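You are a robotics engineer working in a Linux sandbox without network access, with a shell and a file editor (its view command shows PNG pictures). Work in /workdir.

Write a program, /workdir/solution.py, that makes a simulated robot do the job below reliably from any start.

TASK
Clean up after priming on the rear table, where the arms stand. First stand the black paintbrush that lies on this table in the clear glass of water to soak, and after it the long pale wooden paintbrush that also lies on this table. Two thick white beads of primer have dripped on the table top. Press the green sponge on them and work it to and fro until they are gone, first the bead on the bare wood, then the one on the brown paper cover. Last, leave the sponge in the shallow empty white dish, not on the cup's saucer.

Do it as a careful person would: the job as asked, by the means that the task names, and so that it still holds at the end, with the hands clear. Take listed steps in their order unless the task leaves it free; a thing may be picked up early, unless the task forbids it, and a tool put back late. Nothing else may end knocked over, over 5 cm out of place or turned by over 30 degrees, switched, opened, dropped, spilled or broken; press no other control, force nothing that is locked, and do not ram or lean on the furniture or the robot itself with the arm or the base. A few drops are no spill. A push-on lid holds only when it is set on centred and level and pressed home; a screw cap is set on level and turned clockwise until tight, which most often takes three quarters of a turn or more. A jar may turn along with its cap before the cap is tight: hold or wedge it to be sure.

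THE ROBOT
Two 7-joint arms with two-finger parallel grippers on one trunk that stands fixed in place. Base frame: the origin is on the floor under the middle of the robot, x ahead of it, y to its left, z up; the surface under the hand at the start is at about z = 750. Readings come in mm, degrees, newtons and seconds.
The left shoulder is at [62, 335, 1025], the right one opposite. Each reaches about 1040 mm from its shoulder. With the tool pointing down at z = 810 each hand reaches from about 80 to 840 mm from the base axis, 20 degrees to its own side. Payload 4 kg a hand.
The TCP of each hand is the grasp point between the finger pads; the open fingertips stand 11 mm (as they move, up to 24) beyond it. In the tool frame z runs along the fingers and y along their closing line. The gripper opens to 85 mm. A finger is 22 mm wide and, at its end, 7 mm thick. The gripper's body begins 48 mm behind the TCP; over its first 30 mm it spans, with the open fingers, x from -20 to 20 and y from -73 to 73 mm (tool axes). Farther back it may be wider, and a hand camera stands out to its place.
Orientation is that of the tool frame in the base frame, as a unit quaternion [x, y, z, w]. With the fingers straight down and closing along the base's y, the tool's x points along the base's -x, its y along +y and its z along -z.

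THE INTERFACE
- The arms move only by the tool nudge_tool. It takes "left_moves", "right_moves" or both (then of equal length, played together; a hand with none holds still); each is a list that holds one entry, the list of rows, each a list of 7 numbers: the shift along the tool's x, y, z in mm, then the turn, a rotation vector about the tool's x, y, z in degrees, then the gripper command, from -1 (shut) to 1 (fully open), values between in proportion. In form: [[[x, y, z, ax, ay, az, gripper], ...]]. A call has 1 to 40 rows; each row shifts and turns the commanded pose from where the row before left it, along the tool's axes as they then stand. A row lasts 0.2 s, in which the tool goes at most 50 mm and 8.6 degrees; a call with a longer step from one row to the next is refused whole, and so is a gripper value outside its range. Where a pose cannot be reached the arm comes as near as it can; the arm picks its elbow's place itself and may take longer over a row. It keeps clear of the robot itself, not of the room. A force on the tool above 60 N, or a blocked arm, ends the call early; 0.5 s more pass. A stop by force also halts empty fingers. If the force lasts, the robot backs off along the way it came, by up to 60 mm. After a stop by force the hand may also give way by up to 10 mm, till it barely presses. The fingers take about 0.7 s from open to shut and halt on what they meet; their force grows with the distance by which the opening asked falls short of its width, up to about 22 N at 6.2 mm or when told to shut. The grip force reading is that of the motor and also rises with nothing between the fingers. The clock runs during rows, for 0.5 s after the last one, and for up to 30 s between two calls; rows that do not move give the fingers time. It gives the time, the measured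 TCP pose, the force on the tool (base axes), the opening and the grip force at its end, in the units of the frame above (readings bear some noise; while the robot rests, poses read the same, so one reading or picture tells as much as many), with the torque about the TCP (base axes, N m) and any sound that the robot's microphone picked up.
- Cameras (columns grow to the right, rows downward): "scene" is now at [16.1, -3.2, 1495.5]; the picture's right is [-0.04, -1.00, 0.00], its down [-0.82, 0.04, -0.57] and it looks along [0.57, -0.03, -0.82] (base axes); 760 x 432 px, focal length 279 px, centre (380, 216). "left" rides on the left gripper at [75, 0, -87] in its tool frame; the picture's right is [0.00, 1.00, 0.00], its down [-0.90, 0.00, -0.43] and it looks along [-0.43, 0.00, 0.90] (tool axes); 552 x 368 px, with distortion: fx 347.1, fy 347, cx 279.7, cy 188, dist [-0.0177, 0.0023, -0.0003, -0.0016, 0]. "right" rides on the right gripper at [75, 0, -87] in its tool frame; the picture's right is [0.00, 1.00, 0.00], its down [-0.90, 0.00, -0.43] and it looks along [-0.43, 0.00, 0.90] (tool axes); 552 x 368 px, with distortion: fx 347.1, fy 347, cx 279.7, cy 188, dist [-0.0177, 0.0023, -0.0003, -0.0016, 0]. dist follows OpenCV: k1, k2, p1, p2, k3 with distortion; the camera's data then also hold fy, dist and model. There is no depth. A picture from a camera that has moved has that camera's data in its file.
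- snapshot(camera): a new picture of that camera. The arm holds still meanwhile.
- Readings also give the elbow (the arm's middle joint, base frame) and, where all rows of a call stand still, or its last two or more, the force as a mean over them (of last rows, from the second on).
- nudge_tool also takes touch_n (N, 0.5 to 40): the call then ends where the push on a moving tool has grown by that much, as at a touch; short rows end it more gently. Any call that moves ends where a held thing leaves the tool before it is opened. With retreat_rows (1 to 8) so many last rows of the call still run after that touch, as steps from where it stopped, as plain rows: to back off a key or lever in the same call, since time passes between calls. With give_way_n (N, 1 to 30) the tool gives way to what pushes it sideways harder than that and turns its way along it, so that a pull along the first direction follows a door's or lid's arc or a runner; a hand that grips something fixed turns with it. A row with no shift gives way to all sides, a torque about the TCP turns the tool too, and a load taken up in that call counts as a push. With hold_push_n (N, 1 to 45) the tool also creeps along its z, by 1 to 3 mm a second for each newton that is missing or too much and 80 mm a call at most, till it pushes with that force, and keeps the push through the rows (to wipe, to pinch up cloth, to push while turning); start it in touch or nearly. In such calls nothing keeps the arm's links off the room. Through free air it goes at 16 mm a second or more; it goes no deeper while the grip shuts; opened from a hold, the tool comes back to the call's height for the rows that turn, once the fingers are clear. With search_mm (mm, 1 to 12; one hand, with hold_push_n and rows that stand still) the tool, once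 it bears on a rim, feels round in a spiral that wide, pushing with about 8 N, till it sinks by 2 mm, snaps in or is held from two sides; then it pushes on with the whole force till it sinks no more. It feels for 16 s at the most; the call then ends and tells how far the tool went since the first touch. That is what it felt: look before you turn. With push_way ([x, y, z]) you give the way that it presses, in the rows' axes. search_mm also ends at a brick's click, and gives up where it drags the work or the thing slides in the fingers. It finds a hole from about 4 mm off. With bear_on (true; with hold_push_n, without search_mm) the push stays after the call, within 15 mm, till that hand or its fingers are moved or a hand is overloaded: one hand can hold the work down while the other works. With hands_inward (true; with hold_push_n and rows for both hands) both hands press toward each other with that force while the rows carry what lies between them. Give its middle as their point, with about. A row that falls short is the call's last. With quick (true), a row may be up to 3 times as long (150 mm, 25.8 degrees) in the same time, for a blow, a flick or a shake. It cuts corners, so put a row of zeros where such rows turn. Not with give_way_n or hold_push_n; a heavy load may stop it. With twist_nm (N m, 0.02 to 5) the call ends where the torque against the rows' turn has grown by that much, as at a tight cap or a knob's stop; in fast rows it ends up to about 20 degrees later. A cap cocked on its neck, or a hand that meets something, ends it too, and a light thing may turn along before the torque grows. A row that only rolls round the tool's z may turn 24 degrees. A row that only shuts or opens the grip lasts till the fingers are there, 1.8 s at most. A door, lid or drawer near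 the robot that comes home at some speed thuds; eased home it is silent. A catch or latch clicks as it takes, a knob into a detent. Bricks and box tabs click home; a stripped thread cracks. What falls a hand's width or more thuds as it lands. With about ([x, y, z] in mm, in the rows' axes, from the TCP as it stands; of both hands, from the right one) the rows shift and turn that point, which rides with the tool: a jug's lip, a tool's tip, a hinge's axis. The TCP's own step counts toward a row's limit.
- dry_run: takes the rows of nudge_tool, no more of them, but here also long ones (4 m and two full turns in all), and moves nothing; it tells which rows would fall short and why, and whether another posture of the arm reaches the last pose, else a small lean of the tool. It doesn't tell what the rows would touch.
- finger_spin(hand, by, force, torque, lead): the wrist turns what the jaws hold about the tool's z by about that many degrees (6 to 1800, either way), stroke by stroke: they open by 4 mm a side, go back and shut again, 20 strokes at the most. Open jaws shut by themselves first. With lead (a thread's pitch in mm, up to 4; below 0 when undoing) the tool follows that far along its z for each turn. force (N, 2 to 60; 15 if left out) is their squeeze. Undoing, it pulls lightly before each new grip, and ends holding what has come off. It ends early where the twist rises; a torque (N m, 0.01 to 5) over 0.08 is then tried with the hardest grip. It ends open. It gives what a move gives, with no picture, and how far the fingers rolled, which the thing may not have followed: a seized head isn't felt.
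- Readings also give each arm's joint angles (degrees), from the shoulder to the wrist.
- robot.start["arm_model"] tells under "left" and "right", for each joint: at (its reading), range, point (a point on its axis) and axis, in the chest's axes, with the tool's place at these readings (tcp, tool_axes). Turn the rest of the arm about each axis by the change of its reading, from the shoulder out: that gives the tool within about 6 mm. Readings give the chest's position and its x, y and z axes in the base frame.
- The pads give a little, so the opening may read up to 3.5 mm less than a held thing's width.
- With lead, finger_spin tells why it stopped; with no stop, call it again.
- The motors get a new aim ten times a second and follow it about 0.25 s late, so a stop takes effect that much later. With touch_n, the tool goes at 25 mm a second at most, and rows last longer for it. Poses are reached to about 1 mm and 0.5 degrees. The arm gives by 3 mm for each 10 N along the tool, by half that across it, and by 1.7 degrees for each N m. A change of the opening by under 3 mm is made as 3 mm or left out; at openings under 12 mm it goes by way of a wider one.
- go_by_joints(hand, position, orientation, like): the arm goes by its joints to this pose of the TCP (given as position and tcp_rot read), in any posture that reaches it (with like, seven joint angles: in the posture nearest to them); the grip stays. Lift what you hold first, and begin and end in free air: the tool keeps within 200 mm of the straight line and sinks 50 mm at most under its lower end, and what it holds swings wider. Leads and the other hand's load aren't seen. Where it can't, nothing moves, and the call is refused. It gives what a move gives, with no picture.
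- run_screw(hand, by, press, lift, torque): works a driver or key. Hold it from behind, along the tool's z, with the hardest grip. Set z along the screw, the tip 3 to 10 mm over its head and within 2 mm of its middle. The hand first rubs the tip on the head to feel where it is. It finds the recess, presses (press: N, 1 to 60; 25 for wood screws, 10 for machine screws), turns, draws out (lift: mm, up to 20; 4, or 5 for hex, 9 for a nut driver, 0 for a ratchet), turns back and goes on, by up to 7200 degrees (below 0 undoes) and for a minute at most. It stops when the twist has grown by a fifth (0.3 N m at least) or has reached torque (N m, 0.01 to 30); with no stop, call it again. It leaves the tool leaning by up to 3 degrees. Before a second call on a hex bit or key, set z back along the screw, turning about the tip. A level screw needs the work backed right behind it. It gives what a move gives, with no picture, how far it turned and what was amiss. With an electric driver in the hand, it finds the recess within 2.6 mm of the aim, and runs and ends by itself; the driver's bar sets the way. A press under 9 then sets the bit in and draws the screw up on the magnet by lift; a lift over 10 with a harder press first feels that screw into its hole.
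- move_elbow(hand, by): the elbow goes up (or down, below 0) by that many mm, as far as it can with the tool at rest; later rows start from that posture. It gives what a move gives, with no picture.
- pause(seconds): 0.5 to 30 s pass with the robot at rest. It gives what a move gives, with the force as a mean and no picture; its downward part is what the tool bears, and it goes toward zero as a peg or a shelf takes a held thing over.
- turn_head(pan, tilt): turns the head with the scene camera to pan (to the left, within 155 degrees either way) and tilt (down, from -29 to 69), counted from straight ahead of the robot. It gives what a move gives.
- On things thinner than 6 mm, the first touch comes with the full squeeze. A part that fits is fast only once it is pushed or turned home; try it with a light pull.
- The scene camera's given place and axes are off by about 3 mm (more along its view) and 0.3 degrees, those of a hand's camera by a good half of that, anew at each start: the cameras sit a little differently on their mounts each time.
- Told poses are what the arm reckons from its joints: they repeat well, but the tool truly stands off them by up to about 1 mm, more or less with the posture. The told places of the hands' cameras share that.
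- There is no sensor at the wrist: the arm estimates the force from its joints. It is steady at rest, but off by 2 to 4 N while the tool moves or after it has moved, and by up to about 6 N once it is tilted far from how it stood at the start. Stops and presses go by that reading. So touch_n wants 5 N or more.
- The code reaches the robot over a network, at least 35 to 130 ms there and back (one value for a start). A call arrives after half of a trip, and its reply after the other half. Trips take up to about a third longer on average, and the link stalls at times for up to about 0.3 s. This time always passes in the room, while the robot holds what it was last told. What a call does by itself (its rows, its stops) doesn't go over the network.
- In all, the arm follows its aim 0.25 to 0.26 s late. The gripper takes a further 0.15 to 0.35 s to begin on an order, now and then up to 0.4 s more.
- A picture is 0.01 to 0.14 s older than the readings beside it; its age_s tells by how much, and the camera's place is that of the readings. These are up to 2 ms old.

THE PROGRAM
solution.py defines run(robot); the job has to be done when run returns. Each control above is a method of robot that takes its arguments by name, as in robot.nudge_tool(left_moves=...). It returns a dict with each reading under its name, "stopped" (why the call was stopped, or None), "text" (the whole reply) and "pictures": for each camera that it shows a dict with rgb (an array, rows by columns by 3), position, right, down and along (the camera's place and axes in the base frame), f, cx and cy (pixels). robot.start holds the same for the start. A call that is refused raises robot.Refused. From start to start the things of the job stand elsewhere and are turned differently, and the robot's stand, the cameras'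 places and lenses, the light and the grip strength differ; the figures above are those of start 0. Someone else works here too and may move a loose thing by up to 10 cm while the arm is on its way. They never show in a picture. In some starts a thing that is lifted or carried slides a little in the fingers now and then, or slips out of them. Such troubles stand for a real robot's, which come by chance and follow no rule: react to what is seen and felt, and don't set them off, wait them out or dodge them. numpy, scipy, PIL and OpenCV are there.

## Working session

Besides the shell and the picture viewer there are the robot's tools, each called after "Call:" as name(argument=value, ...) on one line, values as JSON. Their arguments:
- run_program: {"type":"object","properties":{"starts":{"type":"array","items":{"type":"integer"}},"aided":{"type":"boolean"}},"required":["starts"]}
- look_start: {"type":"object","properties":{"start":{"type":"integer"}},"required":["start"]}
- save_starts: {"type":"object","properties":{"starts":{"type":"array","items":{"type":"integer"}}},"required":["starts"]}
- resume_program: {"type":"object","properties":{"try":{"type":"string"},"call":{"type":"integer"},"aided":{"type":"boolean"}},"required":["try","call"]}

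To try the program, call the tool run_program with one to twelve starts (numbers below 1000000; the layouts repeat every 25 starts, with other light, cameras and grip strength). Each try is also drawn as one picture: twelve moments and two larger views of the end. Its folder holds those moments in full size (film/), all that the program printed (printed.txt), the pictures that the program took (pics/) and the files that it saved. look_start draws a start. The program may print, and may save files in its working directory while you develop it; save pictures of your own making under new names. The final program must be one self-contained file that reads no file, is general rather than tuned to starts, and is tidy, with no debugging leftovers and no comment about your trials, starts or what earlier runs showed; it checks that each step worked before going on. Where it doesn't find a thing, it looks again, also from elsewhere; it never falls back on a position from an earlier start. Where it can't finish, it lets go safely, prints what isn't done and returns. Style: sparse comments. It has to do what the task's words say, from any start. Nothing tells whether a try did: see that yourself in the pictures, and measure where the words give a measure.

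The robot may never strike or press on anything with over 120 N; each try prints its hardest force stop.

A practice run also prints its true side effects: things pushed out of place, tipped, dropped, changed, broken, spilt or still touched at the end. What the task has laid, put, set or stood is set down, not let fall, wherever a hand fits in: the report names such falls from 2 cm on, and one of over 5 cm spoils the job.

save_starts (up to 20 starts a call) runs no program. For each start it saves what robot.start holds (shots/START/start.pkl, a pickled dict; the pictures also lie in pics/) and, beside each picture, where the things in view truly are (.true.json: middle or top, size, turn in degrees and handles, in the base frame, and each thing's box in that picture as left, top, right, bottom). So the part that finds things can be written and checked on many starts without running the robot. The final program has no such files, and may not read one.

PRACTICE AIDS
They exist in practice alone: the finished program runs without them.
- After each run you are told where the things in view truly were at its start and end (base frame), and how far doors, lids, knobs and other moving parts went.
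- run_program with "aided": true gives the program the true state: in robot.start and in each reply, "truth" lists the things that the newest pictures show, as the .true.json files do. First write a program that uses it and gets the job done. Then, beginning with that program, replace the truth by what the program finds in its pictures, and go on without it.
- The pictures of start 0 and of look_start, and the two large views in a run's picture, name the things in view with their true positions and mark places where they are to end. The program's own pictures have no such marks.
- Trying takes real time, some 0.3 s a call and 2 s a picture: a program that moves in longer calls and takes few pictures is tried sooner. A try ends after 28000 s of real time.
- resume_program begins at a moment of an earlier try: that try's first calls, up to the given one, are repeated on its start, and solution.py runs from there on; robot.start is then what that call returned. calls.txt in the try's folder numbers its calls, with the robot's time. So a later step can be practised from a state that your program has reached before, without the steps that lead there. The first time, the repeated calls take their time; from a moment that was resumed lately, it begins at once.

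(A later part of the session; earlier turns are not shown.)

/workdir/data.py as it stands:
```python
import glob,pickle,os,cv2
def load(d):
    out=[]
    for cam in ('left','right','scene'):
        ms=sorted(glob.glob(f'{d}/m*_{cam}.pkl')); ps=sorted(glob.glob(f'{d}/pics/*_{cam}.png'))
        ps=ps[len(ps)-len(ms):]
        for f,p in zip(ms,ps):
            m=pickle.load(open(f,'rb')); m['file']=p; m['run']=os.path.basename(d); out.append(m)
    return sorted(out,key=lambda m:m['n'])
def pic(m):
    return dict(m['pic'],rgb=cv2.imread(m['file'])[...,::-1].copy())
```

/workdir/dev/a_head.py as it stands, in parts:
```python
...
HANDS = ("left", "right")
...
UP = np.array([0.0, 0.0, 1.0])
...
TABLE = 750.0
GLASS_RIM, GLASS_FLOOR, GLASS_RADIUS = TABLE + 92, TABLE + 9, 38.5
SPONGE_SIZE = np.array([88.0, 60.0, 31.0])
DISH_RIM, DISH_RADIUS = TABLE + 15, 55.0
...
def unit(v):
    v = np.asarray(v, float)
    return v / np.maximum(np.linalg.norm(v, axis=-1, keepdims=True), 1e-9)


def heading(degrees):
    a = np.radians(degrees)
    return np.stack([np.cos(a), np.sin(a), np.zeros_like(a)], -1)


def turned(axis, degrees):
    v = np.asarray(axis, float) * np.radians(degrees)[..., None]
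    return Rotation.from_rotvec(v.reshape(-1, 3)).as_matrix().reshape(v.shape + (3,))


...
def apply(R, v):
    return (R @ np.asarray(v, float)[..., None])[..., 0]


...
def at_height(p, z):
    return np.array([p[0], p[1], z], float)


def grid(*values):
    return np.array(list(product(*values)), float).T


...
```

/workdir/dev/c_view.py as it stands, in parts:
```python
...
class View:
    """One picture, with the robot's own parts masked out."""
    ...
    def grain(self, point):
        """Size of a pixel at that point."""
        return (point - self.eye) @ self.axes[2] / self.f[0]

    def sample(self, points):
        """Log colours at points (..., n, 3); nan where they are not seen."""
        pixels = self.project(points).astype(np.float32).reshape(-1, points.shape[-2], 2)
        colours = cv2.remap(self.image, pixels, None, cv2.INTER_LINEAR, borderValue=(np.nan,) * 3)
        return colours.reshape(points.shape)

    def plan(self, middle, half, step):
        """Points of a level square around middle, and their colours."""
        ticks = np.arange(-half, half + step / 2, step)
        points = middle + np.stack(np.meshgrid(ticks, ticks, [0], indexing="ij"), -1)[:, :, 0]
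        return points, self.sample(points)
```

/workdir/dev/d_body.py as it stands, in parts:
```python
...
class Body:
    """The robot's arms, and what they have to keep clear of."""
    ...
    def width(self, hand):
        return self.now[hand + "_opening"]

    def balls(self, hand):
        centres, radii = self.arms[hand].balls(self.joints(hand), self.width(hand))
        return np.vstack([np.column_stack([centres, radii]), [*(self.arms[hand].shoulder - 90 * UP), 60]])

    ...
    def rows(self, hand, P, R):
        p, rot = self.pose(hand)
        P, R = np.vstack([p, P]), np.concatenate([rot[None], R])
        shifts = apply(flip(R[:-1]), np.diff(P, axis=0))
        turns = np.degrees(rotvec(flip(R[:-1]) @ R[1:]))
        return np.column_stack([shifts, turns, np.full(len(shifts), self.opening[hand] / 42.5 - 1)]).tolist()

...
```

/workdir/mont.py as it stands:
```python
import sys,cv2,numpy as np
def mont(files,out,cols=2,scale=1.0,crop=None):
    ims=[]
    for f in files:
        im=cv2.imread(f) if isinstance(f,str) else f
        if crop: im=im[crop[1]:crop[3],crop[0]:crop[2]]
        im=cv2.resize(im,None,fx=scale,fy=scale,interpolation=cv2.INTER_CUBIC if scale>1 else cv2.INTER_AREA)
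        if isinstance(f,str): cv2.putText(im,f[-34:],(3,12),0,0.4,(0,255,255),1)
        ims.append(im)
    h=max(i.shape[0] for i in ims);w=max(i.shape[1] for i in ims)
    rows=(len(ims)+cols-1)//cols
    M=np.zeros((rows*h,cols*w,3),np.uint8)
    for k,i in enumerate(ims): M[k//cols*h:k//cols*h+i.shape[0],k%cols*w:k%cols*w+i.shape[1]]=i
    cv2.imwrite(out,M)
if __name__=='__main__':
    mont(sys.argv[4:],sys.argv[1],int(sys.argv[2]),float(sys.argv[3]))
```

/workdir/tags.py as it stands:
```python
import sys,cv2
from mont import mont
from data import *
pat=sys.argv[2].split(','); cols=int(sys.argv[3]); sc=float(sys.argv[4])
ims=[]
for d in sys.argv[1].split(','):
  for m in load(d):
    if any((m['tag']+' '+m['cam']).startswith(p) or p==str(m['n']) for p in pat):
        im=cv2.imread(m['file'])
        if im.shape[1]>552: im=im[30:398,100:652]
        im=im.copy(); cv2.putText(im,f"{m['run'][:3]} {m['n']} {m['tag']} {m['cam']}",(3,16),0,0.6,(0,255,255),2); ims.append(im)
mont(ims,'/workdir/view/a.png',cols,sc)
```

Call:
run_program(starts=[8,4,11], aided=true)

```text
start 8: the program crashed; ended at 55 s after 34 calls; force stops 0; side effects: none; picture: runs/005_start8/film.png
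truly, at the start (base frame, mm): flat paintbrush middle [846.0, 78.0, 755.0], turned -98.0 degrees; brush water glass middle [477.0, 376.0, 796.0], turned -5.0 degrees; bristle paintbrush middle [696.0, -275.0, 756.0], turned -161.0 degrees; sponge middle [416.0, -147.0, 766.0]; drip dish middle [366.0, -341.0, 758.0], turned 85.0 degrees; glass pebble middle [368.0, 54.0, 753.0], turned -70.0 degrees; plastic wrapping film middle [558.0, 130.0, 754.0], its own corners [[720.0, 76.0, 758.0], [642.0, 280.0, 754.0], [404.0, 174.0, 762.0], [475.0, 21.0, 782.0]], 90% lying open; glass pebble middle [348.0, 31.0, 753.0], turned -150.0 degrees
truly, at the end (base frame, mm): flat paintbrush middle [842.0, 80.0, 756.0], turned -97.0 degrees; brush water glass middle [477.0, 376.0, 796.0], turned -5.0 degrees; bristle paintbrush middle [696.0, -275.0, 756.0], turned -161.0 degrees; sponge middle [416.0, -147.0, 766.0]; drip dish middle [366.0, -341.0, 758.0], turned 85.0 degrees; pencil sketch middle [870.0, 240.0, 750.0], its own corners [[989.0, 206.0, 750.0], [847.0, 361.0, 750.0], [751.0, 273.0, 750.0], [893.0, 119.0, 750.0]], 100% lying open; gold leaf backing card middle [997.0, 309.0, 750.0], turned 150.0 degrees; plastic wrapping film middle [558.0, 130.0, 754.0], its own corners [[720.0, 76.0, 758.0], [642.0, 280.0, 754.0], [404.0, 174.0, 762.0], [475.0, 21.0, 782.0]], 90% lying open; code card middle [1100.0, 322.0, 751.0], turned 140.0 degrees; code card middle [1129.0, 301.0, 751.0], turned 142.0 degrees; class leaflet middle [1150.0, 285.0, 750.0], turned 133.0 degrees; easel prop leg middle [1185.0, 77.0, 952.0], turned to 42.7 degrees (shut 0.0, open 43.0); kitchen roll middle [919.0, -261.0, 862.0], turned 90.0 degrees; wrapped biscuit middle [1172.0, -91.0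, 772.0], turned -78.0 degrees
truly, parts that move: easel prop leg turns from 0 (shut) to 43 (open) degrees: 42.7 at the start, 42.7 to 42.7 on the way, 42.7 at the end
aim left (400, 250) True [ 418.3  280.5 1124.3] [  1.1   5.4 -13.6  87.    7.8  86.  -75.2]
aim left (740, 220) True [ 678.8  250.6 1119.1] [  6.5  35.2 -11.8  46.8  16.3  85.5 -75.9]
aim right (400, -380) True [ 417.  -410.1 1124.8] [-26.7   4.8 -20.   87.7   6.9  84.  -53.6]
aim right (690, -280) True [ 668.2 -320.5 1124.4] [ -4.5  38.1 -21.1  40.5  18.6  94.3 -69. ]
aim True
flat paintbrush grasp 14.86019247870572 [842.88 113.5  776.73] [ 0.34 -0.05 -0.94] plan q [  13.44   61.93  -11.37   41.26   15.5    58.06 -105.07]
at pre [  15.    61.4   -6.3   41.7   10.3   57.3 -103.1]
{'name': 'flat paintbrush', 'centre': [846.0, 78.0, 755.0], 'size': [217.0, 16.0, 11.0], 'yaw': -98.0, 'tilt': 1, 'foot_top_z': [748.0, 762.0]}
  #31 stopped: stopped in row 11 (left hand): the force on the tool changed by as much as was asked; the commanded pose now l
touch True [-0.08 -0.9   0.77] [-0.8, 0.6, 2.7]
grip 9.6 22.9 [-0.6, 0.4, 1.9] [-0.08 -0.9   0.77]
{'name': 'flat paintbrush', 'centre': [847.0, 78.0, 755.0], 'size': [217.0, 16.0, 11.0], 'yaw': -98.0, 'tilt': 1, 'foot_top_z': [748.0, 763.0]}
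  #34 stopped: stopped in row 5 (left hand): the held thing left the tool; the commanded pose is now the measured one
Traceback (most recent call last):
  File "solution.py", line 604, in run
    b.move(h,pre[k],R[k],0.5); snap(h,'lift '+br.name); held('lift')
    ~~~~~~^^^^^^^^^^^^^^^^^^^
  File "solution.py", line 381, in move
    self.go(hand, p[None], (self.pose(hand)[1] if R is None else R)[None], pace)
    ~~~~~~~^^^^^^^^^^^^^^^^^^^^^^^^^^^^^^^^^^^^^^^^^^^^^^^^^^^^^^^^^^^^^^^^^^^^^
  File "solution.py", line 375, in go
    raise Trouble(f"the {hand} arm was stopped: {self.now['stopped']}")
<run_path>.Trouble: the left arm was stopped: stopped in row 5 (left hand): the held thing left the tool; the commanded pose is now the measured one

start 4: the program crashed; ended at 70 s after 47 calls; force stops 0; side effects: none; picture: runs/005_start4/film.png
truly, at the start (base frame, mm): flat paintbrush middle [852.0, 324.0, 755.0], turned -83.0 degrees; brush water glass middle [665.0, 290.0, 796.0], turned -150.0 degrees; bristle paintbrush middle [716.0, -307.0, 756.0], turned -178.0 degrees; sponge middle [684.0, -96.0, 766.0]; drip dish middle [455.0, -511.0, 758.0], turned 68.0 degrees; plastic wrapping film middle [608.0, 80.0, 754.0], its own corners [[770.0, 26.0, 758.0], [692.0, 229.0, 754.0], [454.0, 124.0, 762.0], [525.0, -29.0, 782.0]], 90% lying open
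truly, at the end (base frame, mm): flat paintbrush middle [672.0, 325.0, 849.0], turned -104.0 degrees; brush water glass middle [665.0, 290.0, 796.0], turned -150.0 degrees; bristle paintbrush middle [716.0, -307.0, 756.0], turned -178.0 degrees; sponge middle [684.0, -96.0, 766.0]; drip dish middle [455.0, -511.0, 758.0], turned 68.0 degrees; plastic wrapping film middle [608.0, 80.0, 754.0], its own corners [[770.0, 26.0, 758.0], [692.0, 229.0, 754.0], [454.0, 124.0, 762.0], [525.0, -29.0, 782.0]], 90% lying open; pencil sketch middle [920.0, 189.0, 750.0], its own corners [[1039.0, 156.0, 750.0], [897.0, 311.0, 750.0], [801.0, 223.0, 750.0], [943.0, 68.0, 750.0]], 100% lying open; gold leaf backing card middle [1047.0, 259.0, 750.0], turned 150.0 degrees
[ 667.7 -320.2 1123.5] [ -3.9  38.3 -20.1  40.   18.1  94.8 -68.6]
aim True
flat paintbrush grasp 9.14523948649653 [841.99 357.75 776.39] [ 0.26  0.03 -0.97] plan q [  -6.09   62.49  -16.51   38.98   18.06   65.18 -102.35]
at pre [  -5.    62.   -11.9   39.5   13.2   64.2 -100.6]
{'name': 'flat paintbrush', 'centre': [852.0, 324.0, 755.0], 'size': [217.0, 16.0, 11.0], 'yaw': -83.0, 'tilt': 1, 'foot_top_z': [748.0, 762.0]}
  #31 stopped: stopped in row 11 (left hand): the force on the tool changed by as much as was asked; the commanded pose now l
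touch True [-0.89 -0.35  0.51] [0.2, -2.8, 2.2]
grip 10.0 37.8 [0.3, -2.1, 1.8] [-0.79 -0.25  0.71]
{'name': 'flat paintbrush', 'centre': [851.0, 324.0, 755.0], 'size': [217.0, 16.0, 11.0], 'yaw': -84.0, 'tilt': 2, 'foot_top_z': [748.0, 763.0]}
lift expect [828.27 321.32 846.21] yaw -82.4 tilt 0.0 true [[827.0, 321.0, 846.0], -83.0, 3, [839.0, 854.0]] 10.0 [1.4, -0.8, -0.1]
stand 0.6718329945513511 [ 0.22  0.82 -0.53] lean [0.14 0.51 0.85]
[  27.9   48.3   10.9   67.4   51.3   78.4 -112.3]
over expect [682.37 353.55 965.87] yaw -104.3 tilt 58.2 true [[682.0, 353.0, 967.0], -106.0, 59, [871.0, 1062.0]] 10.0 [1.1, -1.4, 0.7]
aim True
over expect [682.35 353.49 965.77] yaw -104.3 tilt 57.9 true [[682.0, 353.0, 967.0], -106.0, 59, [871.0, 1062.0]] 10.0 [1.1, -0.6, 0.3]
{'name': 'brush water glass', 'centre': [665.0, 290.0, 796.0], 'size': [80.0, 78.0, 92.0], 'yaw': -150.0, 'tilt': 0, 'foot_top_z': [750.0, 842.0]}
feel False
in expect [673.94 323.12 854.87] yaw -104.4 tilt 58.1 true [[673.0, 323.0, 856.0], -106.0, 59, [761.0, 951.0]] 10.0 [0.7, 0.6, 0.5]
open expect [674.02 323.42 855.07] yaw -104.4 tilt 58.0 true [[672.0, 325.0, 849.0], -104.0, 53, [759.0, 939.0]] 45.6 [0.9, 0.5, 0.3]
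Traceback (most recent call last):
  File "solution.py", line 613, in run
    b.move(h,P[i,-1],None,0.4); snap(o,'free '+br.name); held('free')
    ~~~~~~^^^^^^^^^^^^^^^^^^^^
  File "solution.py", line 381, in move
    self.go(hand, p[None], (self.pose(hand)[1] if R is None else R)[None], pace)
    ~~~~~~~^^^^^^^^^^^^^^^^^^^^^^^^^^^^^^^^^^^^^^^^^^^^^^^^^^^^^^^^^^^^^^^^^^^^^
  File "solution.py", line 378, in go
    raise Trouble(f"the {hand} arm fell short of its goal")
<run_path>.Trouble: the left arm fell short of its goal

start 11: the program ran to its end; ended at 296 s after 192 calls; force stops 0; side effects: none; picture: runs/005_start11/film.png
truly, at the start (base frame, mm): flat paintbrush middle [746.0, 338.0, 755.0], turned 72.0 degrees; brush water glass middle [355.0, 294.0, 796.0], turned 44.0 degrees; bristle paintbrush middle [467.0, -287.0, 756.0], turned -134.0 degrees; sponge middle [275.0, -328.0, 766.0]; drip dish middle [306.0, -575.0, 758.0], turned 42.0 degrees; plastic wrapping film middle [458.0, 80.0, 754.0], its own corners [[620.0, 26.0, 758.0], [542.0, 230.0, 754.0], [304.0, 124.0, 762.0], [375.0, -29.0, 782.0]], 90% lying open
truly, at the end (base frame, mm): flat paintbrush middle [340.0, 263.0, 849.0], turned 64.0 degrees; brush water glass middle [355.0, 294.0, 796.0], turned 44.0 degrees; bristle paintbrush middle [387.0, 335.0, 876.0], turned -116.0 degrees; sponge middle [302.0, -578.0, 777.0]; drip dish middle [306.0, -575.0, 758.0], turned 42.0 degrees
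truly, parts that move: glasses case lid turns from 0 (shut) to 95 (open) degrees: -0 at the start, -0 to -0 on the way, -0 at the end
at bead 20 [ 17.4  44.6  20.1  75.6 -32.4  62.7 -84.8]
  #127 stopped: stopped in row 15 (right hand): the force on the tool changed by as much as was asked; the commanded pose now 
feel True [ 0.71 -0.26  1.4 ] [-0.9, -1.2, 2.8] [0.7, -0.9, 0.8]
wiped [ 0.81  0.34 -3.3 ] [-0.1, 0.5, 6.4] 41.9
   in tool [-2.34 -0.04 15.98] z 765.0 782.0 [753.0, 753.0, 753.0, 753.0] 41.9 8.8
  #135 stopped: stopped in row 12 (right hand): the force on the tool changed by as much as was asked; the commanded pose now 
feel True [ 0.41 -0.46  2.4 ] [-1.0, -2.9, 0.1] [-0.7, -1.6, -2.0]
wiped [ 4.81 -1.06 -7.  ] [4.5, -1.1, 7.1] 42.2
   in tool [-4.21 -1.86 11.64] z 766.0 784.0 [776.0, 753.0, 755.0, 779.0] 42.2 8.8
  #143 stopped: stopped in row 16 (right hand): the force on the tool changed by as much as was asked; the commanded pose now 
feel True [ 0.51  0.54 -0.9 ] [-1.2, -0.6, 0.0] [0.5, -0.7, -0.8]
wiped [ 2.81  6.04 -8.3 ] [0.3, 5.8, 10.3] 41.9
   in tool [-4.77  0.09 11.55] z 765.0 785.0 [777.0, 766.0, 755.0, 754.0] 41.9 8.7
at bead 19 [ 35.4  46.6 -56.6  96.   55.7  50.7 135.7]
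  #155 stopped: stopped in row 16 (right hand): the force on the tool changed by as much as was asked; the commanded pose now 
feel True [-0.81  0.82 -2.2 ] [0.2, -1.4, 1.8] [-0.9, -1.0, -2.2]
wiped [ 0.09  2.82 -7.8 ] [0.7, 1.3, 7.3] 42.2
   in tool [-3.4  -0.57 11.62] z 765.0 783.0 [768.0, 753.0, 753.0, 767.0] 42.2 8.6
  #163 stopped: stopped in row 18 (right hand): the force on the tool changed by as much as was asked; the commanded pose now 
feel True [-0.61  1.02 -2.4 ] [-0.2, -1.1, 2.2] [0.5, -0.9, -1.1]
wiped [ 6.19 -0.28 -8.7 ] [6.8, -4.9, 12.5] 41.9
   in tool [-4.3  -1.23  9.93] z 766.0 784.0 [777.0, 753.0, 755.0, 778.0] 41.9 8.1
  #171 stopped: stopped in row 17 (right hand): the force on the tool changed by as much as was asked; the commanded pose now 
feel True [-0.31 -0.48 -3.4 ] [-0.7, -0.6, 0.9] [-0.1, -2.1, -1.9]
wiped [ 0.49  2.72 -8.4 ] [0.7, 2.9, 5.4] 41.9
   in tool [-5.85 -0.35 10.7 ] z 766.0 785.0 [777.0, 777.0, 756.0, 755.0] 41.9 8.5
feel False [0.51 0.58 0.1 ] [-0.3, 0.5, 2.0]
   in tool [-4.77 -0.49 12.9 ] z 772.0 792.0 [767.0, 767.0, 774.0, 773.0] 41.9 7.6
{'name': 'sponge', 'centre': [302.0, -578.0, 777.0], 'corners': [[247.0, -584.0, 769.0], [285.0, -630.0, 769.0], [356.0, -573.0, 785.0], [319.0, -526.0, 786.0]], 'top_z': 797.0} {'name': 'drip dish', 'centre': [306.0, -575.0, 758.0], 'size': [112.0, 109.0, 16.0], 'yaw': 42.0, 'tilt': 0, 'foot_top_z': [750.0, 766.0]}
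```

```bash
cd /workdir; grep -n -A14 "^bead" runs/005_start11/printed.txt | cut -c1-150 | head -18; python3 tags.py runs/005_start11 "grip sponge,lift sponge,over bead,after wipe right,over dish right,in dish,end dish" 5 0.6
```

```text
49:bead [ 633.12 -178.38  751.  ] 2285
50:bead [266.45 186.42 751.  ] 2743
51-[[ 0.21 -0.16 -0.97]
52- [-0.21  0.16 -0.97]] [[-0.77  0.58 -0.26]
53- [ 0.77 -0.58 -0.26]]
54-grip 56 57.3 3.9
55-grip 48 49.3 5.9
56-grip 40 41.9 7.9
57-   in tool [-2.5   0.56 18.39] z 766.0 782.0 [753.0, 754.0, 754.0, 753.0] 41.9 7.9
58-   in tool [-0.85  0.02 24.35] z 852.0 871.0 [840.0, 841.0, 840.0, 839.0] 41.3 6.2
59-at bead 20 [ 17.4  44.6  20.1  75.6 -32.4  62.7 -84.8]
60-  #127 stopped: stopped in row 15 (right hand): the force on the tool changed by as much as was asked; the commanded pose now 
61-feel True [ 0.71 -0.26  1.4 ] [-0.9, -1.2, 2.8] [0.7, -0.9, 0.8]
62-wiped [ 0.81  0.34 -3.3 ] [-0.1, 0.5, 6.4] 41.9
63-   in tool [-2.34 -0.04 15.98] z 765.0 782.0 [753.0, 753.0, 753.0, 753.0] 41.9 8.8
64-  #135 stopped: stopped in row 12 (right hand): the force on the tool changed by as much as was asked; the commanded pose now 
```

View /workdir/view/a.png

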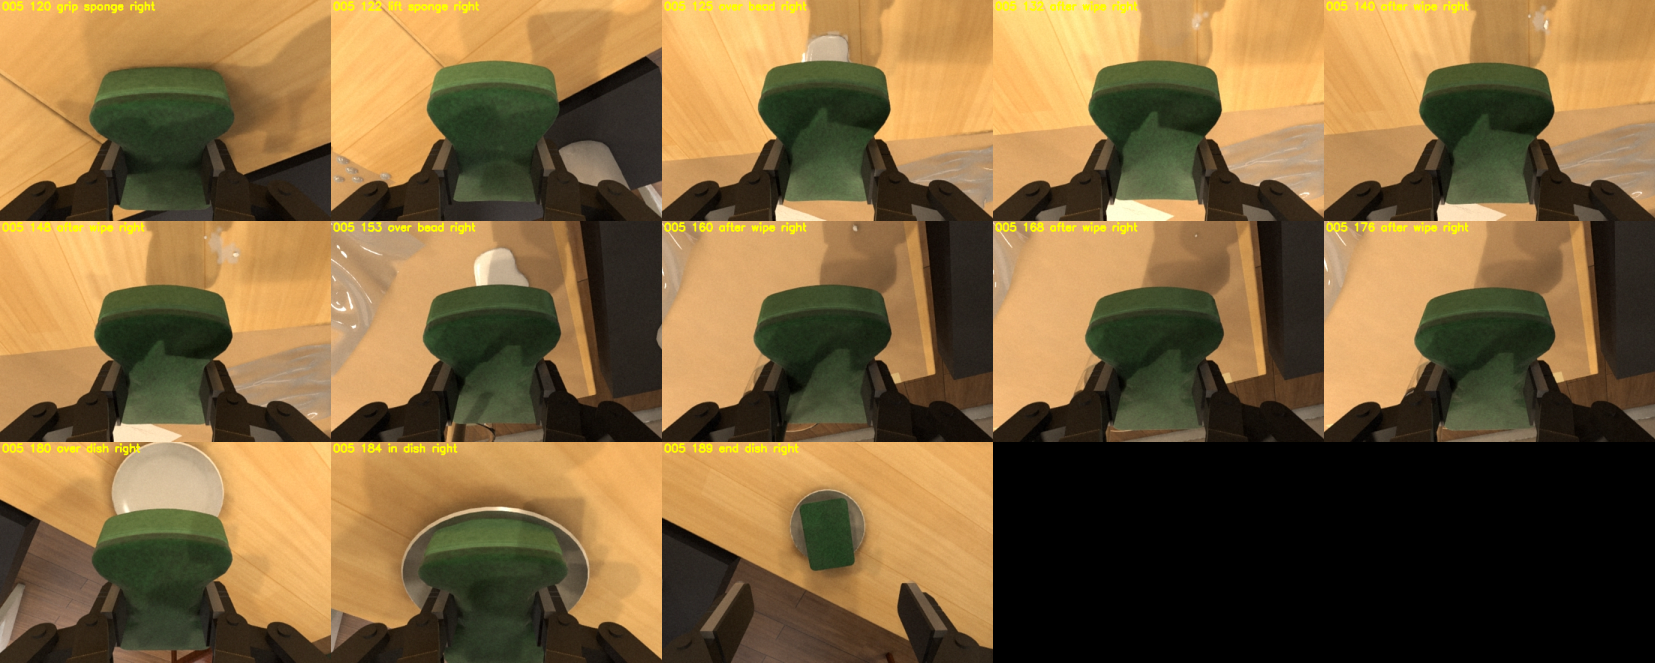

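```bash
cd /workdir; cat > env.py <<'E'
import sys,os; sys.path.insert(0,'/workdir')
from data import *; from mont import mont
exec(''.join(open('/workdir/dev/'+f).read() for f in ('a_head.py','b_kin.py','c_view.py','c_find.py','d_body.py','e_plan.py') if os.path.exists('/workdir/dev/'+f)))
np.set_printoptions(precision=2,suppress=True,linewidth=200)
class Rb: pass
def view(m):
    rb=Rb(); rb.start=m['state']; b=Body(rb); cam=m['cam']
    return View(pic(m),np.vstack([b.balls(h) for h in HANDS if h!=cam]),None if cam=='scene' else b.width(cam))
def show(col): return np.ascontiguousarray(np.clip(np.nan_to_num(np.exp(col)-8),0,255).astype(np.uint8)[::-1,::-1,::-1])
def gray(a,lo,hi): return cv2.cvtColor(np.ascontiguousarray(np.clip((np.nan_to_num(a,nan=lo)-lo)/(hi-lo)*255,0,255).astype(np.uint8)[::-1,::-1]),cv2.COLOR_GRAY2BGR)
E
python3 - <<'E'
from env import *
ims=[]
for d,b1,b2 in (('runs/005_start11',[633,-178,750],[266,186,750]),('runs/004_start5',[680,-81,750],[311,280,750])):
    k=0
    for m in load(d):
        if m['tag'] in('bead','after wipe') and m['cam']!='scene':
            v=view(m); c=np.array(b1 if v.eye[1]<50 else b2,float)
            im=show(v.plan(c,90,0.5)[1]); cv2.putText(im,str(m['n']),(3,16),0,0.6,(0,255,255),2); cv2.circle(im,(180,180),3,(0,0,255)); ims.append(im)
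o=[0,2,3,4,1,5,6,7,8,10,11,12]
mont([ims[i] for i in o],'view/a.png',4,0.9)
E
```

```text
(no output)
```

View /workdir/view/a.png

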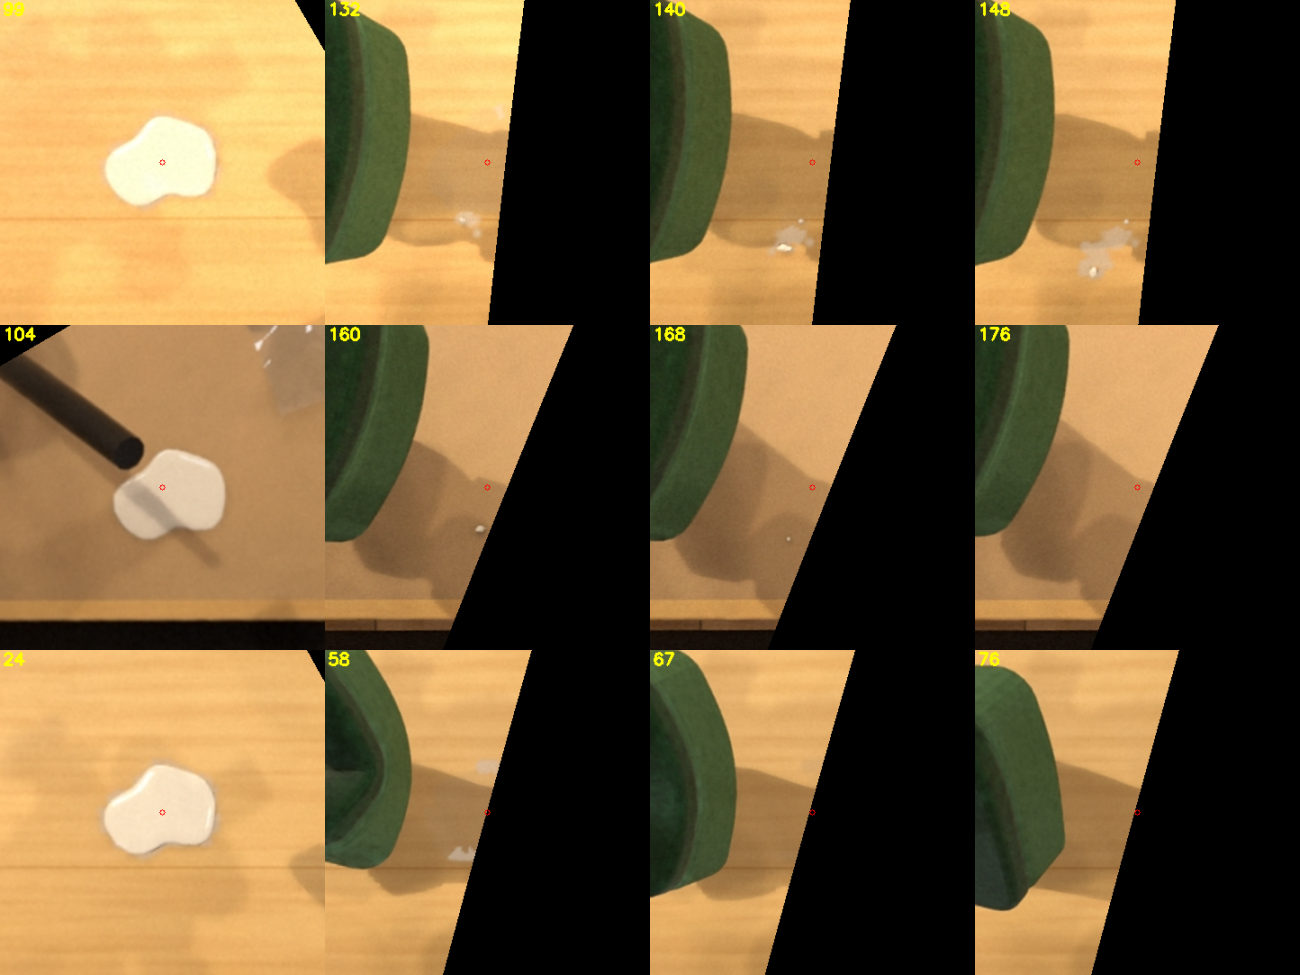

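```bash
cd /workdir; cat >> data.py <<'E'
import json
def shots():
    out=[]
    for d in sorted(glob.glob('/workdir/shots/*'),key=lambda d:int(d.split('/')[-1])):
        s=pickle.load(open(d+'/start.pkl','rb'))
        T=[t for c in ('scene','left','right') for t in json.load(open(f'{d}/pics/000_{c}.true.json'))['things']]
        for cam,p in s['pictures'].items():
            p=dict(p); p.pop('rgb')
            out.append(dict(cam=cam,pic=p,state={k:v for k,v in s.items() if k!='pictures'},truth=T,tag='start',n=0,file=f'{d}/pics/000_{cam}.png',run='shot'+d.split('/')[-1]))
    return out
def truth(m,name):
    for t in m['truth'] or []:
        if t['name']==name: return t
E
cat >> env.py <<'E'
def true_brush(m,name):
    t=truth(m,name)
    if t is None: return None
    tl=np.radians(t['tilt']) if t['centre'][2]>762 else 0
    a=-heading(t['yaw']*1.0)*np.cos(tl)+UP*np.sin(tl)
    return np.array(t['centre'])-a*t['size'][0]/2,a
E
python3 - <<'E'
from env import *
ims=[]
M=[m for d in sorted(glob.glob('runs/00[345]*')) for m in load(d)]
def strip(m,name):
    b=true_brush(m,name)
    if b is None: return
    v=view(m); tip,a=b; n=unit(np.cross(a,tip+100*a-v.eye))
    s=np.arange(-20,292,0.5); t=np.arange(-18,18,0.5)
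    c=v.sample(tip+s[None,:,None]*a+t[:,None,None]*n)
    if np.isnan(c[...,0]).mean()>0.5: return
    im=show(c)[::-1,::-1].copy(); cv2.putText(im,f"{m['run']} {m['n']} {m['tag']} {m['cam']}",(3,10),0,0.35,(255,255,0),1); return im
P=[strip(m,'bristle paintbrush') for m in shots() if m['cam']=='right']
P=[p for p in P if p is not None][:9]+[strip(m,'bristle paintbrush') for m in shots() if m['cam']=='scene' and m['run'] in('shot5','shot2','shot11')]
P+=[strip(m,'bristle paintbrush') for m in M if m['tag'] in('close pale','over pale','in pale','top pale') and m['cam']!='scene']
P+=[strip(m,'flat paintbrush') for m in M if m['tag'] in('close black','over black','top black') and m['cam']!='scene']
mont([p for p in P if p is not None],'view/a.png',3,1)
E
```

```text
(no output)
```

View /workdir/view/a.png

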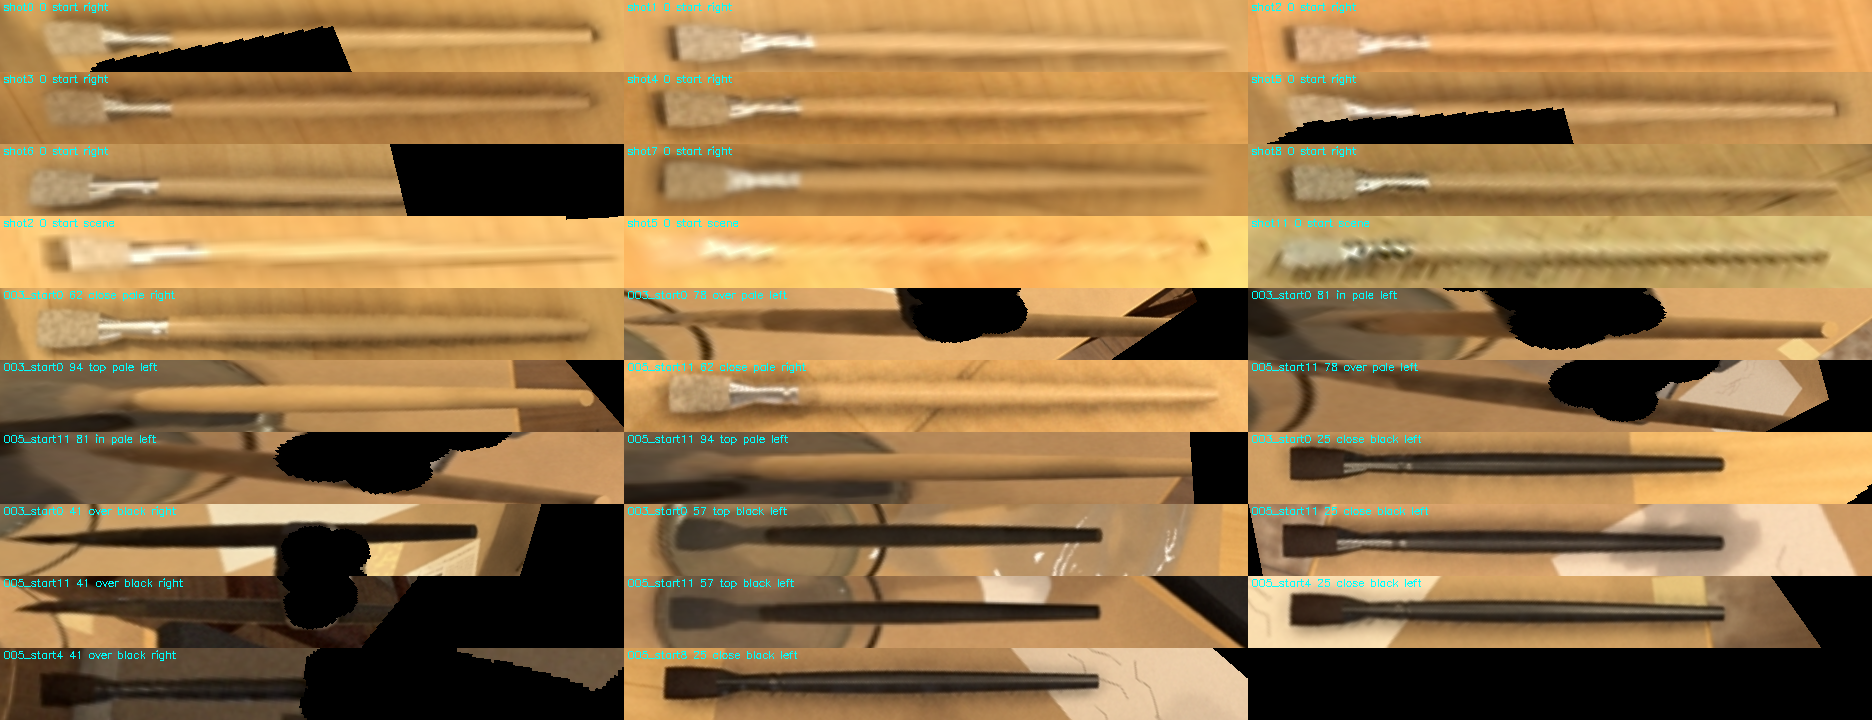

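```bash
cd /workdir/dev; cat > c_find.py <<'E'

# ---------------------------------------------------------------- finding things

Brush = namedtuple("Brush", "name length outline dark")
BLACK = Brush("black brush", 217.0, ([0, 25, 45, 58, 95, 217], [7.8, 7.8, 4.7, 4.7, 5.5, 3.3]), True)
PALE = Brush("pale brush", 272.0, ([0, 28, 42, 64, 110, 272], [8.7, 8.3, 5.0, 5.2, 6.6, 3.6]), False)
Find = namedtuple("Find", "score at axis")


def brightness(colours):
    return colours.mean(-1)


def whiteness(colours):
    return colours[..., 2] - (colours[..., 0] + colours[..., 1]) / 2


def surround(values, size):
    """Running median, with the unseen parts filled in."""
    middle = np.nanmedian(values) if np.isfinite(values).any() else 0.0
    coded = np.clip((np.nan_to_num(values, nan=middle) - middle) * 80 + 128, 0, 255).astype(np.uint8)
    return (cv2.medianBlur(coded, int(size) | 1) - 128.0) / 80 + middle


def peaks(values, spacing, count):
    values = np.nan_to_num(values, nan=-9).astype(np.float32)
    top = np.argwhere((values >= cv2.dilate(values, np.ones((spacing, spacing)))) & (values > 0))
    return top[np.argsort(-values[tuple(top.T)])[:count]]


def in_reach(points):
    return (np.hypot(points[..., 0] - 60, np.abs(points[..., 1]) - 330) < 930) & (points[..., 0] > 140)


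def climb(score, start, spans, rounds=4):
    """Best values of a few parameters, on grids that close in."""
    best, spans = np.array(start, float), np.array(spans, float)
    for _ in range(rounds):
        trials = best + grid(*[np.linspace(-span, span, 7) for span in spans]).T
        scores = score(*trials.T)
        best, spans = trials[np.argmax(scores)], spans / 2.2
    return scores.max(), best


def brush_score(view, brush, tip, axis, lying=True, first=2.0, unseen=0.25):
    """How well brushes with these tips and axes fit the picture, up to 1."""
    tip, axis = np.broadcast_arrays(np.atleast_2d(tip), np.atleast_2d(axis))
    along = np.concatenate([np.arange(first, brush.length - 12, 6), brush.length + np.array([-8, -3, 3, 8]), [-3, -8]])
    spine = tip[:, None] + along[:, None] * axis[:, None]
    across = unit(np.cross(axis[:, None], spine - view.eye))
    half = np.interp(along, *brush.outline)
    blur = np.clip(1.1 * view.grain(spine), 1.4, 3.5)
    inner, outer = np.maximum(half - blur, 0), half + blur
    if lying and not brush.dark:
        inner, outer = np.where(along > 64, 0.3 * half, 0.8 * inner), np.where(along > 64, half + 0.5 * blur, outer + 1)

    def sides(offset):
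        return np.stack([view.sample(spine + sign * offset[..., None] * across) for sign in (1, -1)])

    on, off = sides(inner), sides(outer)
    weight = np.ones(len(along))
    if brush.dark:
        fit = np.tanh(brightness(off - on) / (0.8 if lying else 0.4))
    elif lying:
        fit = np.where(along > 64, np.tanh(brightness(on - off) / 0.12), np.tanh(whiteness(on - off) / 0.22))
        weight[along < 64] = 2.2
    else:
        edge = np.linalg.norm(on - off, axis=-1) - np.linalg.norm(sides(outer + 2 * blur) - off, axis=-1)
        fit = np.tanh(np.maximum(edge, 0) / 0.15)
    fit = np.nan_to_num(np.maximum(0.75 * fit.min(0) + 0.25 * fit.max(0), -0.2), nan=unseen)
    beyond = (along < 0) | (along > brush.length)
    weight[beyond] *= -1
    weight[-2:] *= first < 10
    return np.where(beyond, np.maximum(fit, 0), fit) @ weight / weight[~beyond].sum()


def fit_lying(view, brush, tip, axis, spans):
    """The best fit of a lying brush within spans (along, across, turn) of a guess."""
    middle = at_height(tip + axis * brush.length / 2, TABLE + 5.5)
    across = np.cross(UP, axis)

    def pose(ahead, aside, turn):
        new = apply(turned(UP, turn), axis)
        return middle + ahead[..., None] * axis + aside[..., None] * across - new * brush.length / 2, new

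    score, best = climb(lambda *values: brush_score(view, brush, *pose(*values)), [0, 0, 0], spans)
    return Find(score, *pose(*best[:, None][:, 0, None].T[0][:, None])) if False else Find(score, *(v[0] for v in pose(*best[:, None])))


def find_brushes(view, brush, middle, half):
    points, colours = view.plan(at_height(middle, TABLE + 5.5), half, 2.0)
    cue = -brightness(colours) if brush.dark else whiteness(colours)
    cue = np.nan_to_num(cue - surround(cue, 21))
    cue = cv2.GaussianBlur(cue, (0, 0), 2) - 0.8 * np.maximum(cv2.GaussianBlur(cue, (0, 0), 9), 0)
    seeds = points[tuple(peaks(np.where(in_reach(points), cue, 0), 15, 60).T)]
    if not len(seeds):
        return []
    axes = heading(np.arange(0, 360, 2.0))
    scores = np.array([brush_score(view, brush, seed - 35 * axes, axes, unseen=0) for seed in seeds])
    finds = []
    for i in np.argsort(-scores.max(1))[:6]:
        axis = axes[np.argmax(scores[i])]
        rough = fit_lying(view, brush, seeds[i] - 35 * axis, axis, (20, 6, 3))
        ahead, way = grid(np.arange(-120, 121, 4), (1, -1))
        turns = way[:, None] * rough.axis
        tips = rough.at + (brush.length / 2 + ahead[:, None]) * rough.axis - turns * brush.length / 2
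        k = np.argmax(brush_score(view, brush, tips, turns))
        finds.append(fit_lying(view, brush, tips[k], turns[k], (6, 2, 1.5)))
    return finds


def find_rings(view, middle, half, radius, width, cue, count=3):
    """Circles of this radius about which cue(inside, on, outside) holds all round."""
    def scan(middle, half, step):
        pad = int((radius + 3 * width) / step) + 2
        points, colours = view.plan(middle, (int(half / step) + pad) * step, step)
        n = len(points) - 2 * pad
        total, seen = np.zeros((2, n, n))
        for way in heading(np.arange(0, 360, 10.0))[:, :2]:
            corners = [pad + np.round(way * r / step).astype(int) for r in (radius - width, radius, radius + width)]
            value = cue(*(colours[i:i + n, j:j + n] for i, j in corners))
            total += np.nan_to_num(np.clip(value, -0.3, 1))
            seen += np.isfinite(value)
        return points[pad:-pad, pad:-pad], total / (0.5 * np.maximum(seen, 18) + 18)

    points, score = scan(middle, half, 1.7)
    finds = []
    for i, j in peaks(np.where(in_reach(points), score, 0), 21, count):
        near, fine = scan(points[i, j], 7, 0.5)
        share = np.maximum(fine - 0.93 * fine.max(), 0) + 1e-9
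        finds.append(Find(fine.max(), np.average(near.reshape(-1, 3), 0, share.ravel()), None))
    return finds


def find_glasses(view, middle, half):
    def dark_rim(inside, on, outside):
        return np.tanh(np.minimum(brightness(inside - on), brightness(outside - on)) / 0.25)
    return find_rings(view, at_height(middle, GLASS_RIM - 1), half, GLASS_RADIUS, 4.0, dark_rim)


def find_dishes(view, middle, half):
    def white_edge(inside, _, outside):
        return np.tanh(whiteness(inside - outside) / 0.4)
    return find_rings(view, at_height(middle, DISH_RIM), half, DISH_RADIUS, 3.5, white_edge)


def blobs(mask, points, least, most):
    step = points[1, 0, 0] - points[0, 0, 0]
    mask = cv2.morphologyEx(mask.astype(np.uint8), cv2.MORPH_OPEN, np.ones((3, 3)))
    count, labels, stats, _ = cv2.connectedComponentsWithStats(mask)
    for i in range(1, count):
        if least < stats[i, 4] * step ** 2 < most and in_reach(points[labels == i].mean(0)):
            yield labels == i, stats[i, 4] * step ** 2


def ring_round(mask, inner, outer):
    distance = cv2.distanceTransform((~mask).astype(np.uint8), cv2.DIST_L2, 3)
    return (distance > inner) & (distance <= outer)


def find_sponges(view, middle, half, base=TABLE):
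    """Green boxes; the outline seen is that of the top face together with the bottom face."""
    top = base + SPONGE_SIZE[2]
    points, colours = view.plan(at_height(middle, top), half, 1.0)
    green = colours[..., 1] - colours[..., 0] > 0.1
    ways, finds = heading(np.arange(0, 360, 10.0)), []
    shrink = (view.eye[2] - top) / (view.eye[2] - base - 2)
    for mask, area in blobs(green, points, 2200, 14000):
        extent = (points[mask] @ ways.T).max(0) + 0.5
        centre = points[mask].mean(0)

        def fit(x, y, turn):
            length, width = np.abs(heading(turn) @ ways.T), np.abs(heading(turn + 90) @ ways.T)
            face = np.stack([x, y], -1) @ ways[:, :2].T + 7
            face += (SPONGE_SIZE[0] / 2 - 7) * length + (SPONGE_SIZE[1] / 2 - 7) * width
            foot = ways @ view.eye * (1 - shrink) + shrink * face
            return -np.abs(np.maximum(face, foot) - extent).mean(-1)

        misfit, (x, y, turn) = max((climb(fit, [*centre[:2], turn], (18, 18, 30), 6) for turn in (0, 60, 120)),
                                   key=lambda result: result[0])
        whole = np.isfinite(colours[ring_round(mask, 0, 4), 0]).mean()
        finds.append(Find(whole ** 2 / (1 - misfit / 4), np.array([x, y, base]), heading(turn)))
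    return finds


def find_beads(view, middle, half):
    points, colours = view.plan(at_height(middle, TABLE + 1), half, 1.5)
    white = whiteness(colours)
    blue = colours[..., 2]
    mask = (white - surround(white, 91) > 0.14) & (blue - surround(blue, 91) > 0.2)
    finds = []
    for blob, area in blobs(mask, points, 900, 3800):
        ring = ring_round(blob, 3, 9)
        contrast = np.nanmedian(white[blob]) - white[ring]
        lighter = np.median(blue[blob]) - blue[ring]
        spread, axes = np.linalg.eigh(np.cov(points[blob][:, :2].T))
        solid = area / (4 * np.pi * np.sqrt(spread.prod()))
        score = ((contrast > 0.12) & (lighter > 0.2)).mean() * min(1, solid / 0.93) ** 4
        score *= np.exp(-np.log(area / 1900) ** 2) * min(1, 1.7 * np.sqrt(spread[0] / spread[1]))
        finds.append(Find(score, at_height(points[blob].mean(0), TABLE), at_height(axes[:, 1], 0)))
    return finds

E
sed -i 's/    return Find(score, \*pose(\*best\[:, None\]\[:, 0, None\].T\[0\]\[:, None\])) if False else Find/    return Find/' c_find.py
cd /workdir; cat > evalp.py <<'E'
import sys,time
from env import *
what=sys.argv[1].split(','); src=sys.argv[2]; verbose=len(sys.argv)>3
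M=[]
if 'shots' in src: M+=shots()
for pat in src.split(','):
    if pat!='shots': M+=[m for d in sorted(glob.glob('runs/'+pat+'*')) for m in load(d) if m['tag'].split(' ')[0] in ('survey','close','bead','dish','sponge','top','find')]
F={'black':('flat paintbrush',lambda v,c,h:find_brushes(v,BLACK,c,h)),'pale':('bristle paintbrush',lambda v,c,h:find_brushes(v,PALE,c,h)),
   'glass':('brush water glass',find_glasses),'dish':('drip dish',find_dishes),'sponge':('sponge',find_sponges),'bead':(None,find_beads)}
last={}
for w in what:
    name,f=F[w]; rows=[]; t0=time.time()
    for m in M:
        for t in m['truth'] or []: last[m['run'],t['name']]=t
        t=last.get((m['run'],name))
        v=view(m); fs=sorted(f(v,np.array([600,-100,750.]),680),key=lambda x:-x.score)
        if w=='bead':
            print(m['run'],m['n'],m['cam'],[(round(x.score,2),x.at[:2].round().tolist()) for x in fs if x.score>0.15]); continue
        if t is None or (w in('black','pale') and t['centre'][2]>765): continue
        c=np.array(t['centre'],float); vis=np.isfinite(v.sample(c[None,None])).all()
        good=bad=None
        for x in fs:
            p=x.at+(x.axis*t['size'][0]/2 if w in('black','pale') else 0); e=(p-c)[:2]
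            ok=np.linalg.norm(e)<25
            if w in('black','pale'): ang=(np.degrees(np.arctan2(-x.axis[1],-x.axis[0]))-t['yaw']+180)%360-180; ok&=abs(ang)<10; e=np.array([e@x.axis[:2],np.cross(x.axis,p-c)[2],ang])
            if ok and good is None: good=(x.score,e)
            if not ok and bad is None: bad=(x.score,p[:2].round())
        rows.append((m,vis,good,bad))
        flag=(vis and (good is None or (bad and bad[0]>good[0]-0.1))) 
        if verbose or flag: print(w,m['run'],m['n'],m['tag'],m['cam'],'vis' if vis else '---',None if good is None else (round(float(good[0]),2),good[1].round(1)),'| false',None if bad is None else (round(float(bad[0]),2),bad[1]))
    for kind in ('scene','hand'):
        R=[r for r in rows if (r[0]['cam']=='scene')==(kind=='scene')]
        g=[r[2][0] for r in R if r[1] and r[2]]; b=[r[3][0] for r in R if r[3]]; e=np.abs([r[2][1] for r in R if r[1] and r[2]])
        if g: print('==',w,kind,'found',len(g),'of',sum(r[1] for r in R),'scores',np.percentile(g,[0,10,50]).round(2),'false',np.percentile(b or [0],[50,90,100]).round(2),'err med',np.median(e,0).round(1),'max',e.max(0).round(1))
    print('   time/view',round((time.time()-t0)/len(M),2))
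E
python3 evalp.py black,pale,glass,dish,sponge shots,003,004,005 2>&1 | cut -c1-170
```

```text
black shot4 0 start left vis (0.5, array([ 5.7,  6.7, -2.6])) | false (0.6, array([757., 514.]))
black shot7 0 start left vis (0.44, array([-3. ,  1.8, -0.4])) | false (0.46, array([712., 374.]))
black shot13 0 start scene vis (0.79, array([-15.7,  -4.4,   0.8])) | false (0.75, array([832., 316.]))
== black scene found 20 of 20 scores [0.64 0.73 0.81] false [0.58 0.65 0.75] err med [2.2 3.  0.8] max [15.7 15.5  1.7]
== black hand found 25 of 25 scores [0.44 0.53 0.66] false [0.24 0.48 0.6 ] err med [1.3 1.5 0.3] max [17.1  6.7  2.6]
   time/view 0.59
pale shot0 0 start scene vis (0.75, array([ 4.6, -1.4, -0.4])) | false (0.86, array([ 819., -873.]))
pale shot2 0 start scene vis (0.83, array([13.7, -0.1, -0.3])) | false (0.87, array([ 948., -767.]))
pale shot5 0 start scene vis (0.68, array([-12.1,  -1.2,  -0.1])) | false (0.81, array([ 889., -759.]))
pale shot7 0 start scene vis (0.84, array([-2.8,  0.7,  0.2])) | false (0.87, array([ 874., -819.]))
pale shot8 0 start scene vis (0.8, array([2.1, 2.5, 0.4])) | false (0.9, array([ 933., -809.]))
pale shot10 0 start scene vis (0.83, array([ 3.6, -3.3,  0.1])) | false (0.81, array([ 889., -836.]))
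pale shot12 0 start scene vis (0.86, array([-2.1,  4.6, -0.2])) | false (0.88, array([ 886., -871.]))
pale 003_start0 6 survey scene vis (0.74, array([ 2.8, -1.4, -0.7])) | false (0.85, array([ 819., -868.]))
pale 004_start5 6 survey scene vis (0.67, array([-10.8,  -0.7,  -0.3])) | false (0.82, array([ 890., -758.]))
pale 005_start11 6 survey scene vis (0.71, array([-4.5, -0.9, -0.2])) | false (0.85, array([ 826., -880.]))
pale 005_start8 6 survey scene vis (0.8, array([1.5, 4.1, 0.2])) | false (0.87, array([ 932., -805.]))
== pale scene found 20 of 20 scores [0.65 0.67 0.76] false [0.81 0.87 0.9 ] err med [3.8 1.4 0.3] max [13.7 11.3  1.1]
== pale hand found 30 of 30 scores [0.51 0.58 0.88] false [0.32 0.5  0.78] err med [2.  1.1 0.1] max [9.  4.1 1.1]
   time/view 0.68
glass shot10 0 start scene vis None | false (0.13, array([ 867., -303.]))
== glass scene found 18 of 19 scores [0.35 0.41 0.62] false [0.16 0.2  0.21] err med [2.2 1.2] max [10.5  9.8]
== glass hand found 19 of 19 scores [0.34 0.58 0.78] false [0.18 0.23 0.33] err med [0.9 1. ] max [3.2 2.8]
   time/view 1.2
== dish scene found 20 of 20 scores [0.56 0.56 0.63] false [0.27 0.28 0.32] err med [2.5 2.4] max [ 7.4 10.8]
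== dish hand found 23 of 23 scores [0.44 0.59 0.74] false [0.26 0.31 0.33] err med [1.5 1.8] max [4.8 5.6]
   time/view 0.3
sponge shot9 0 start left vis None | false (0.08, array([ 389., -289.]))
== sponge scene found 20 of 20 scores [0.32 0.36 0.61] false [0. 0. 0.] err med [2.6 2. ] max [11.3 10.2]
== sponge hand found 37 of 38 scores [0.07 0.17 0.63] false [0.1  0.11 0.12] err med [2.4 1.4] max [17.4 18.5]
   time/view 0.2
```

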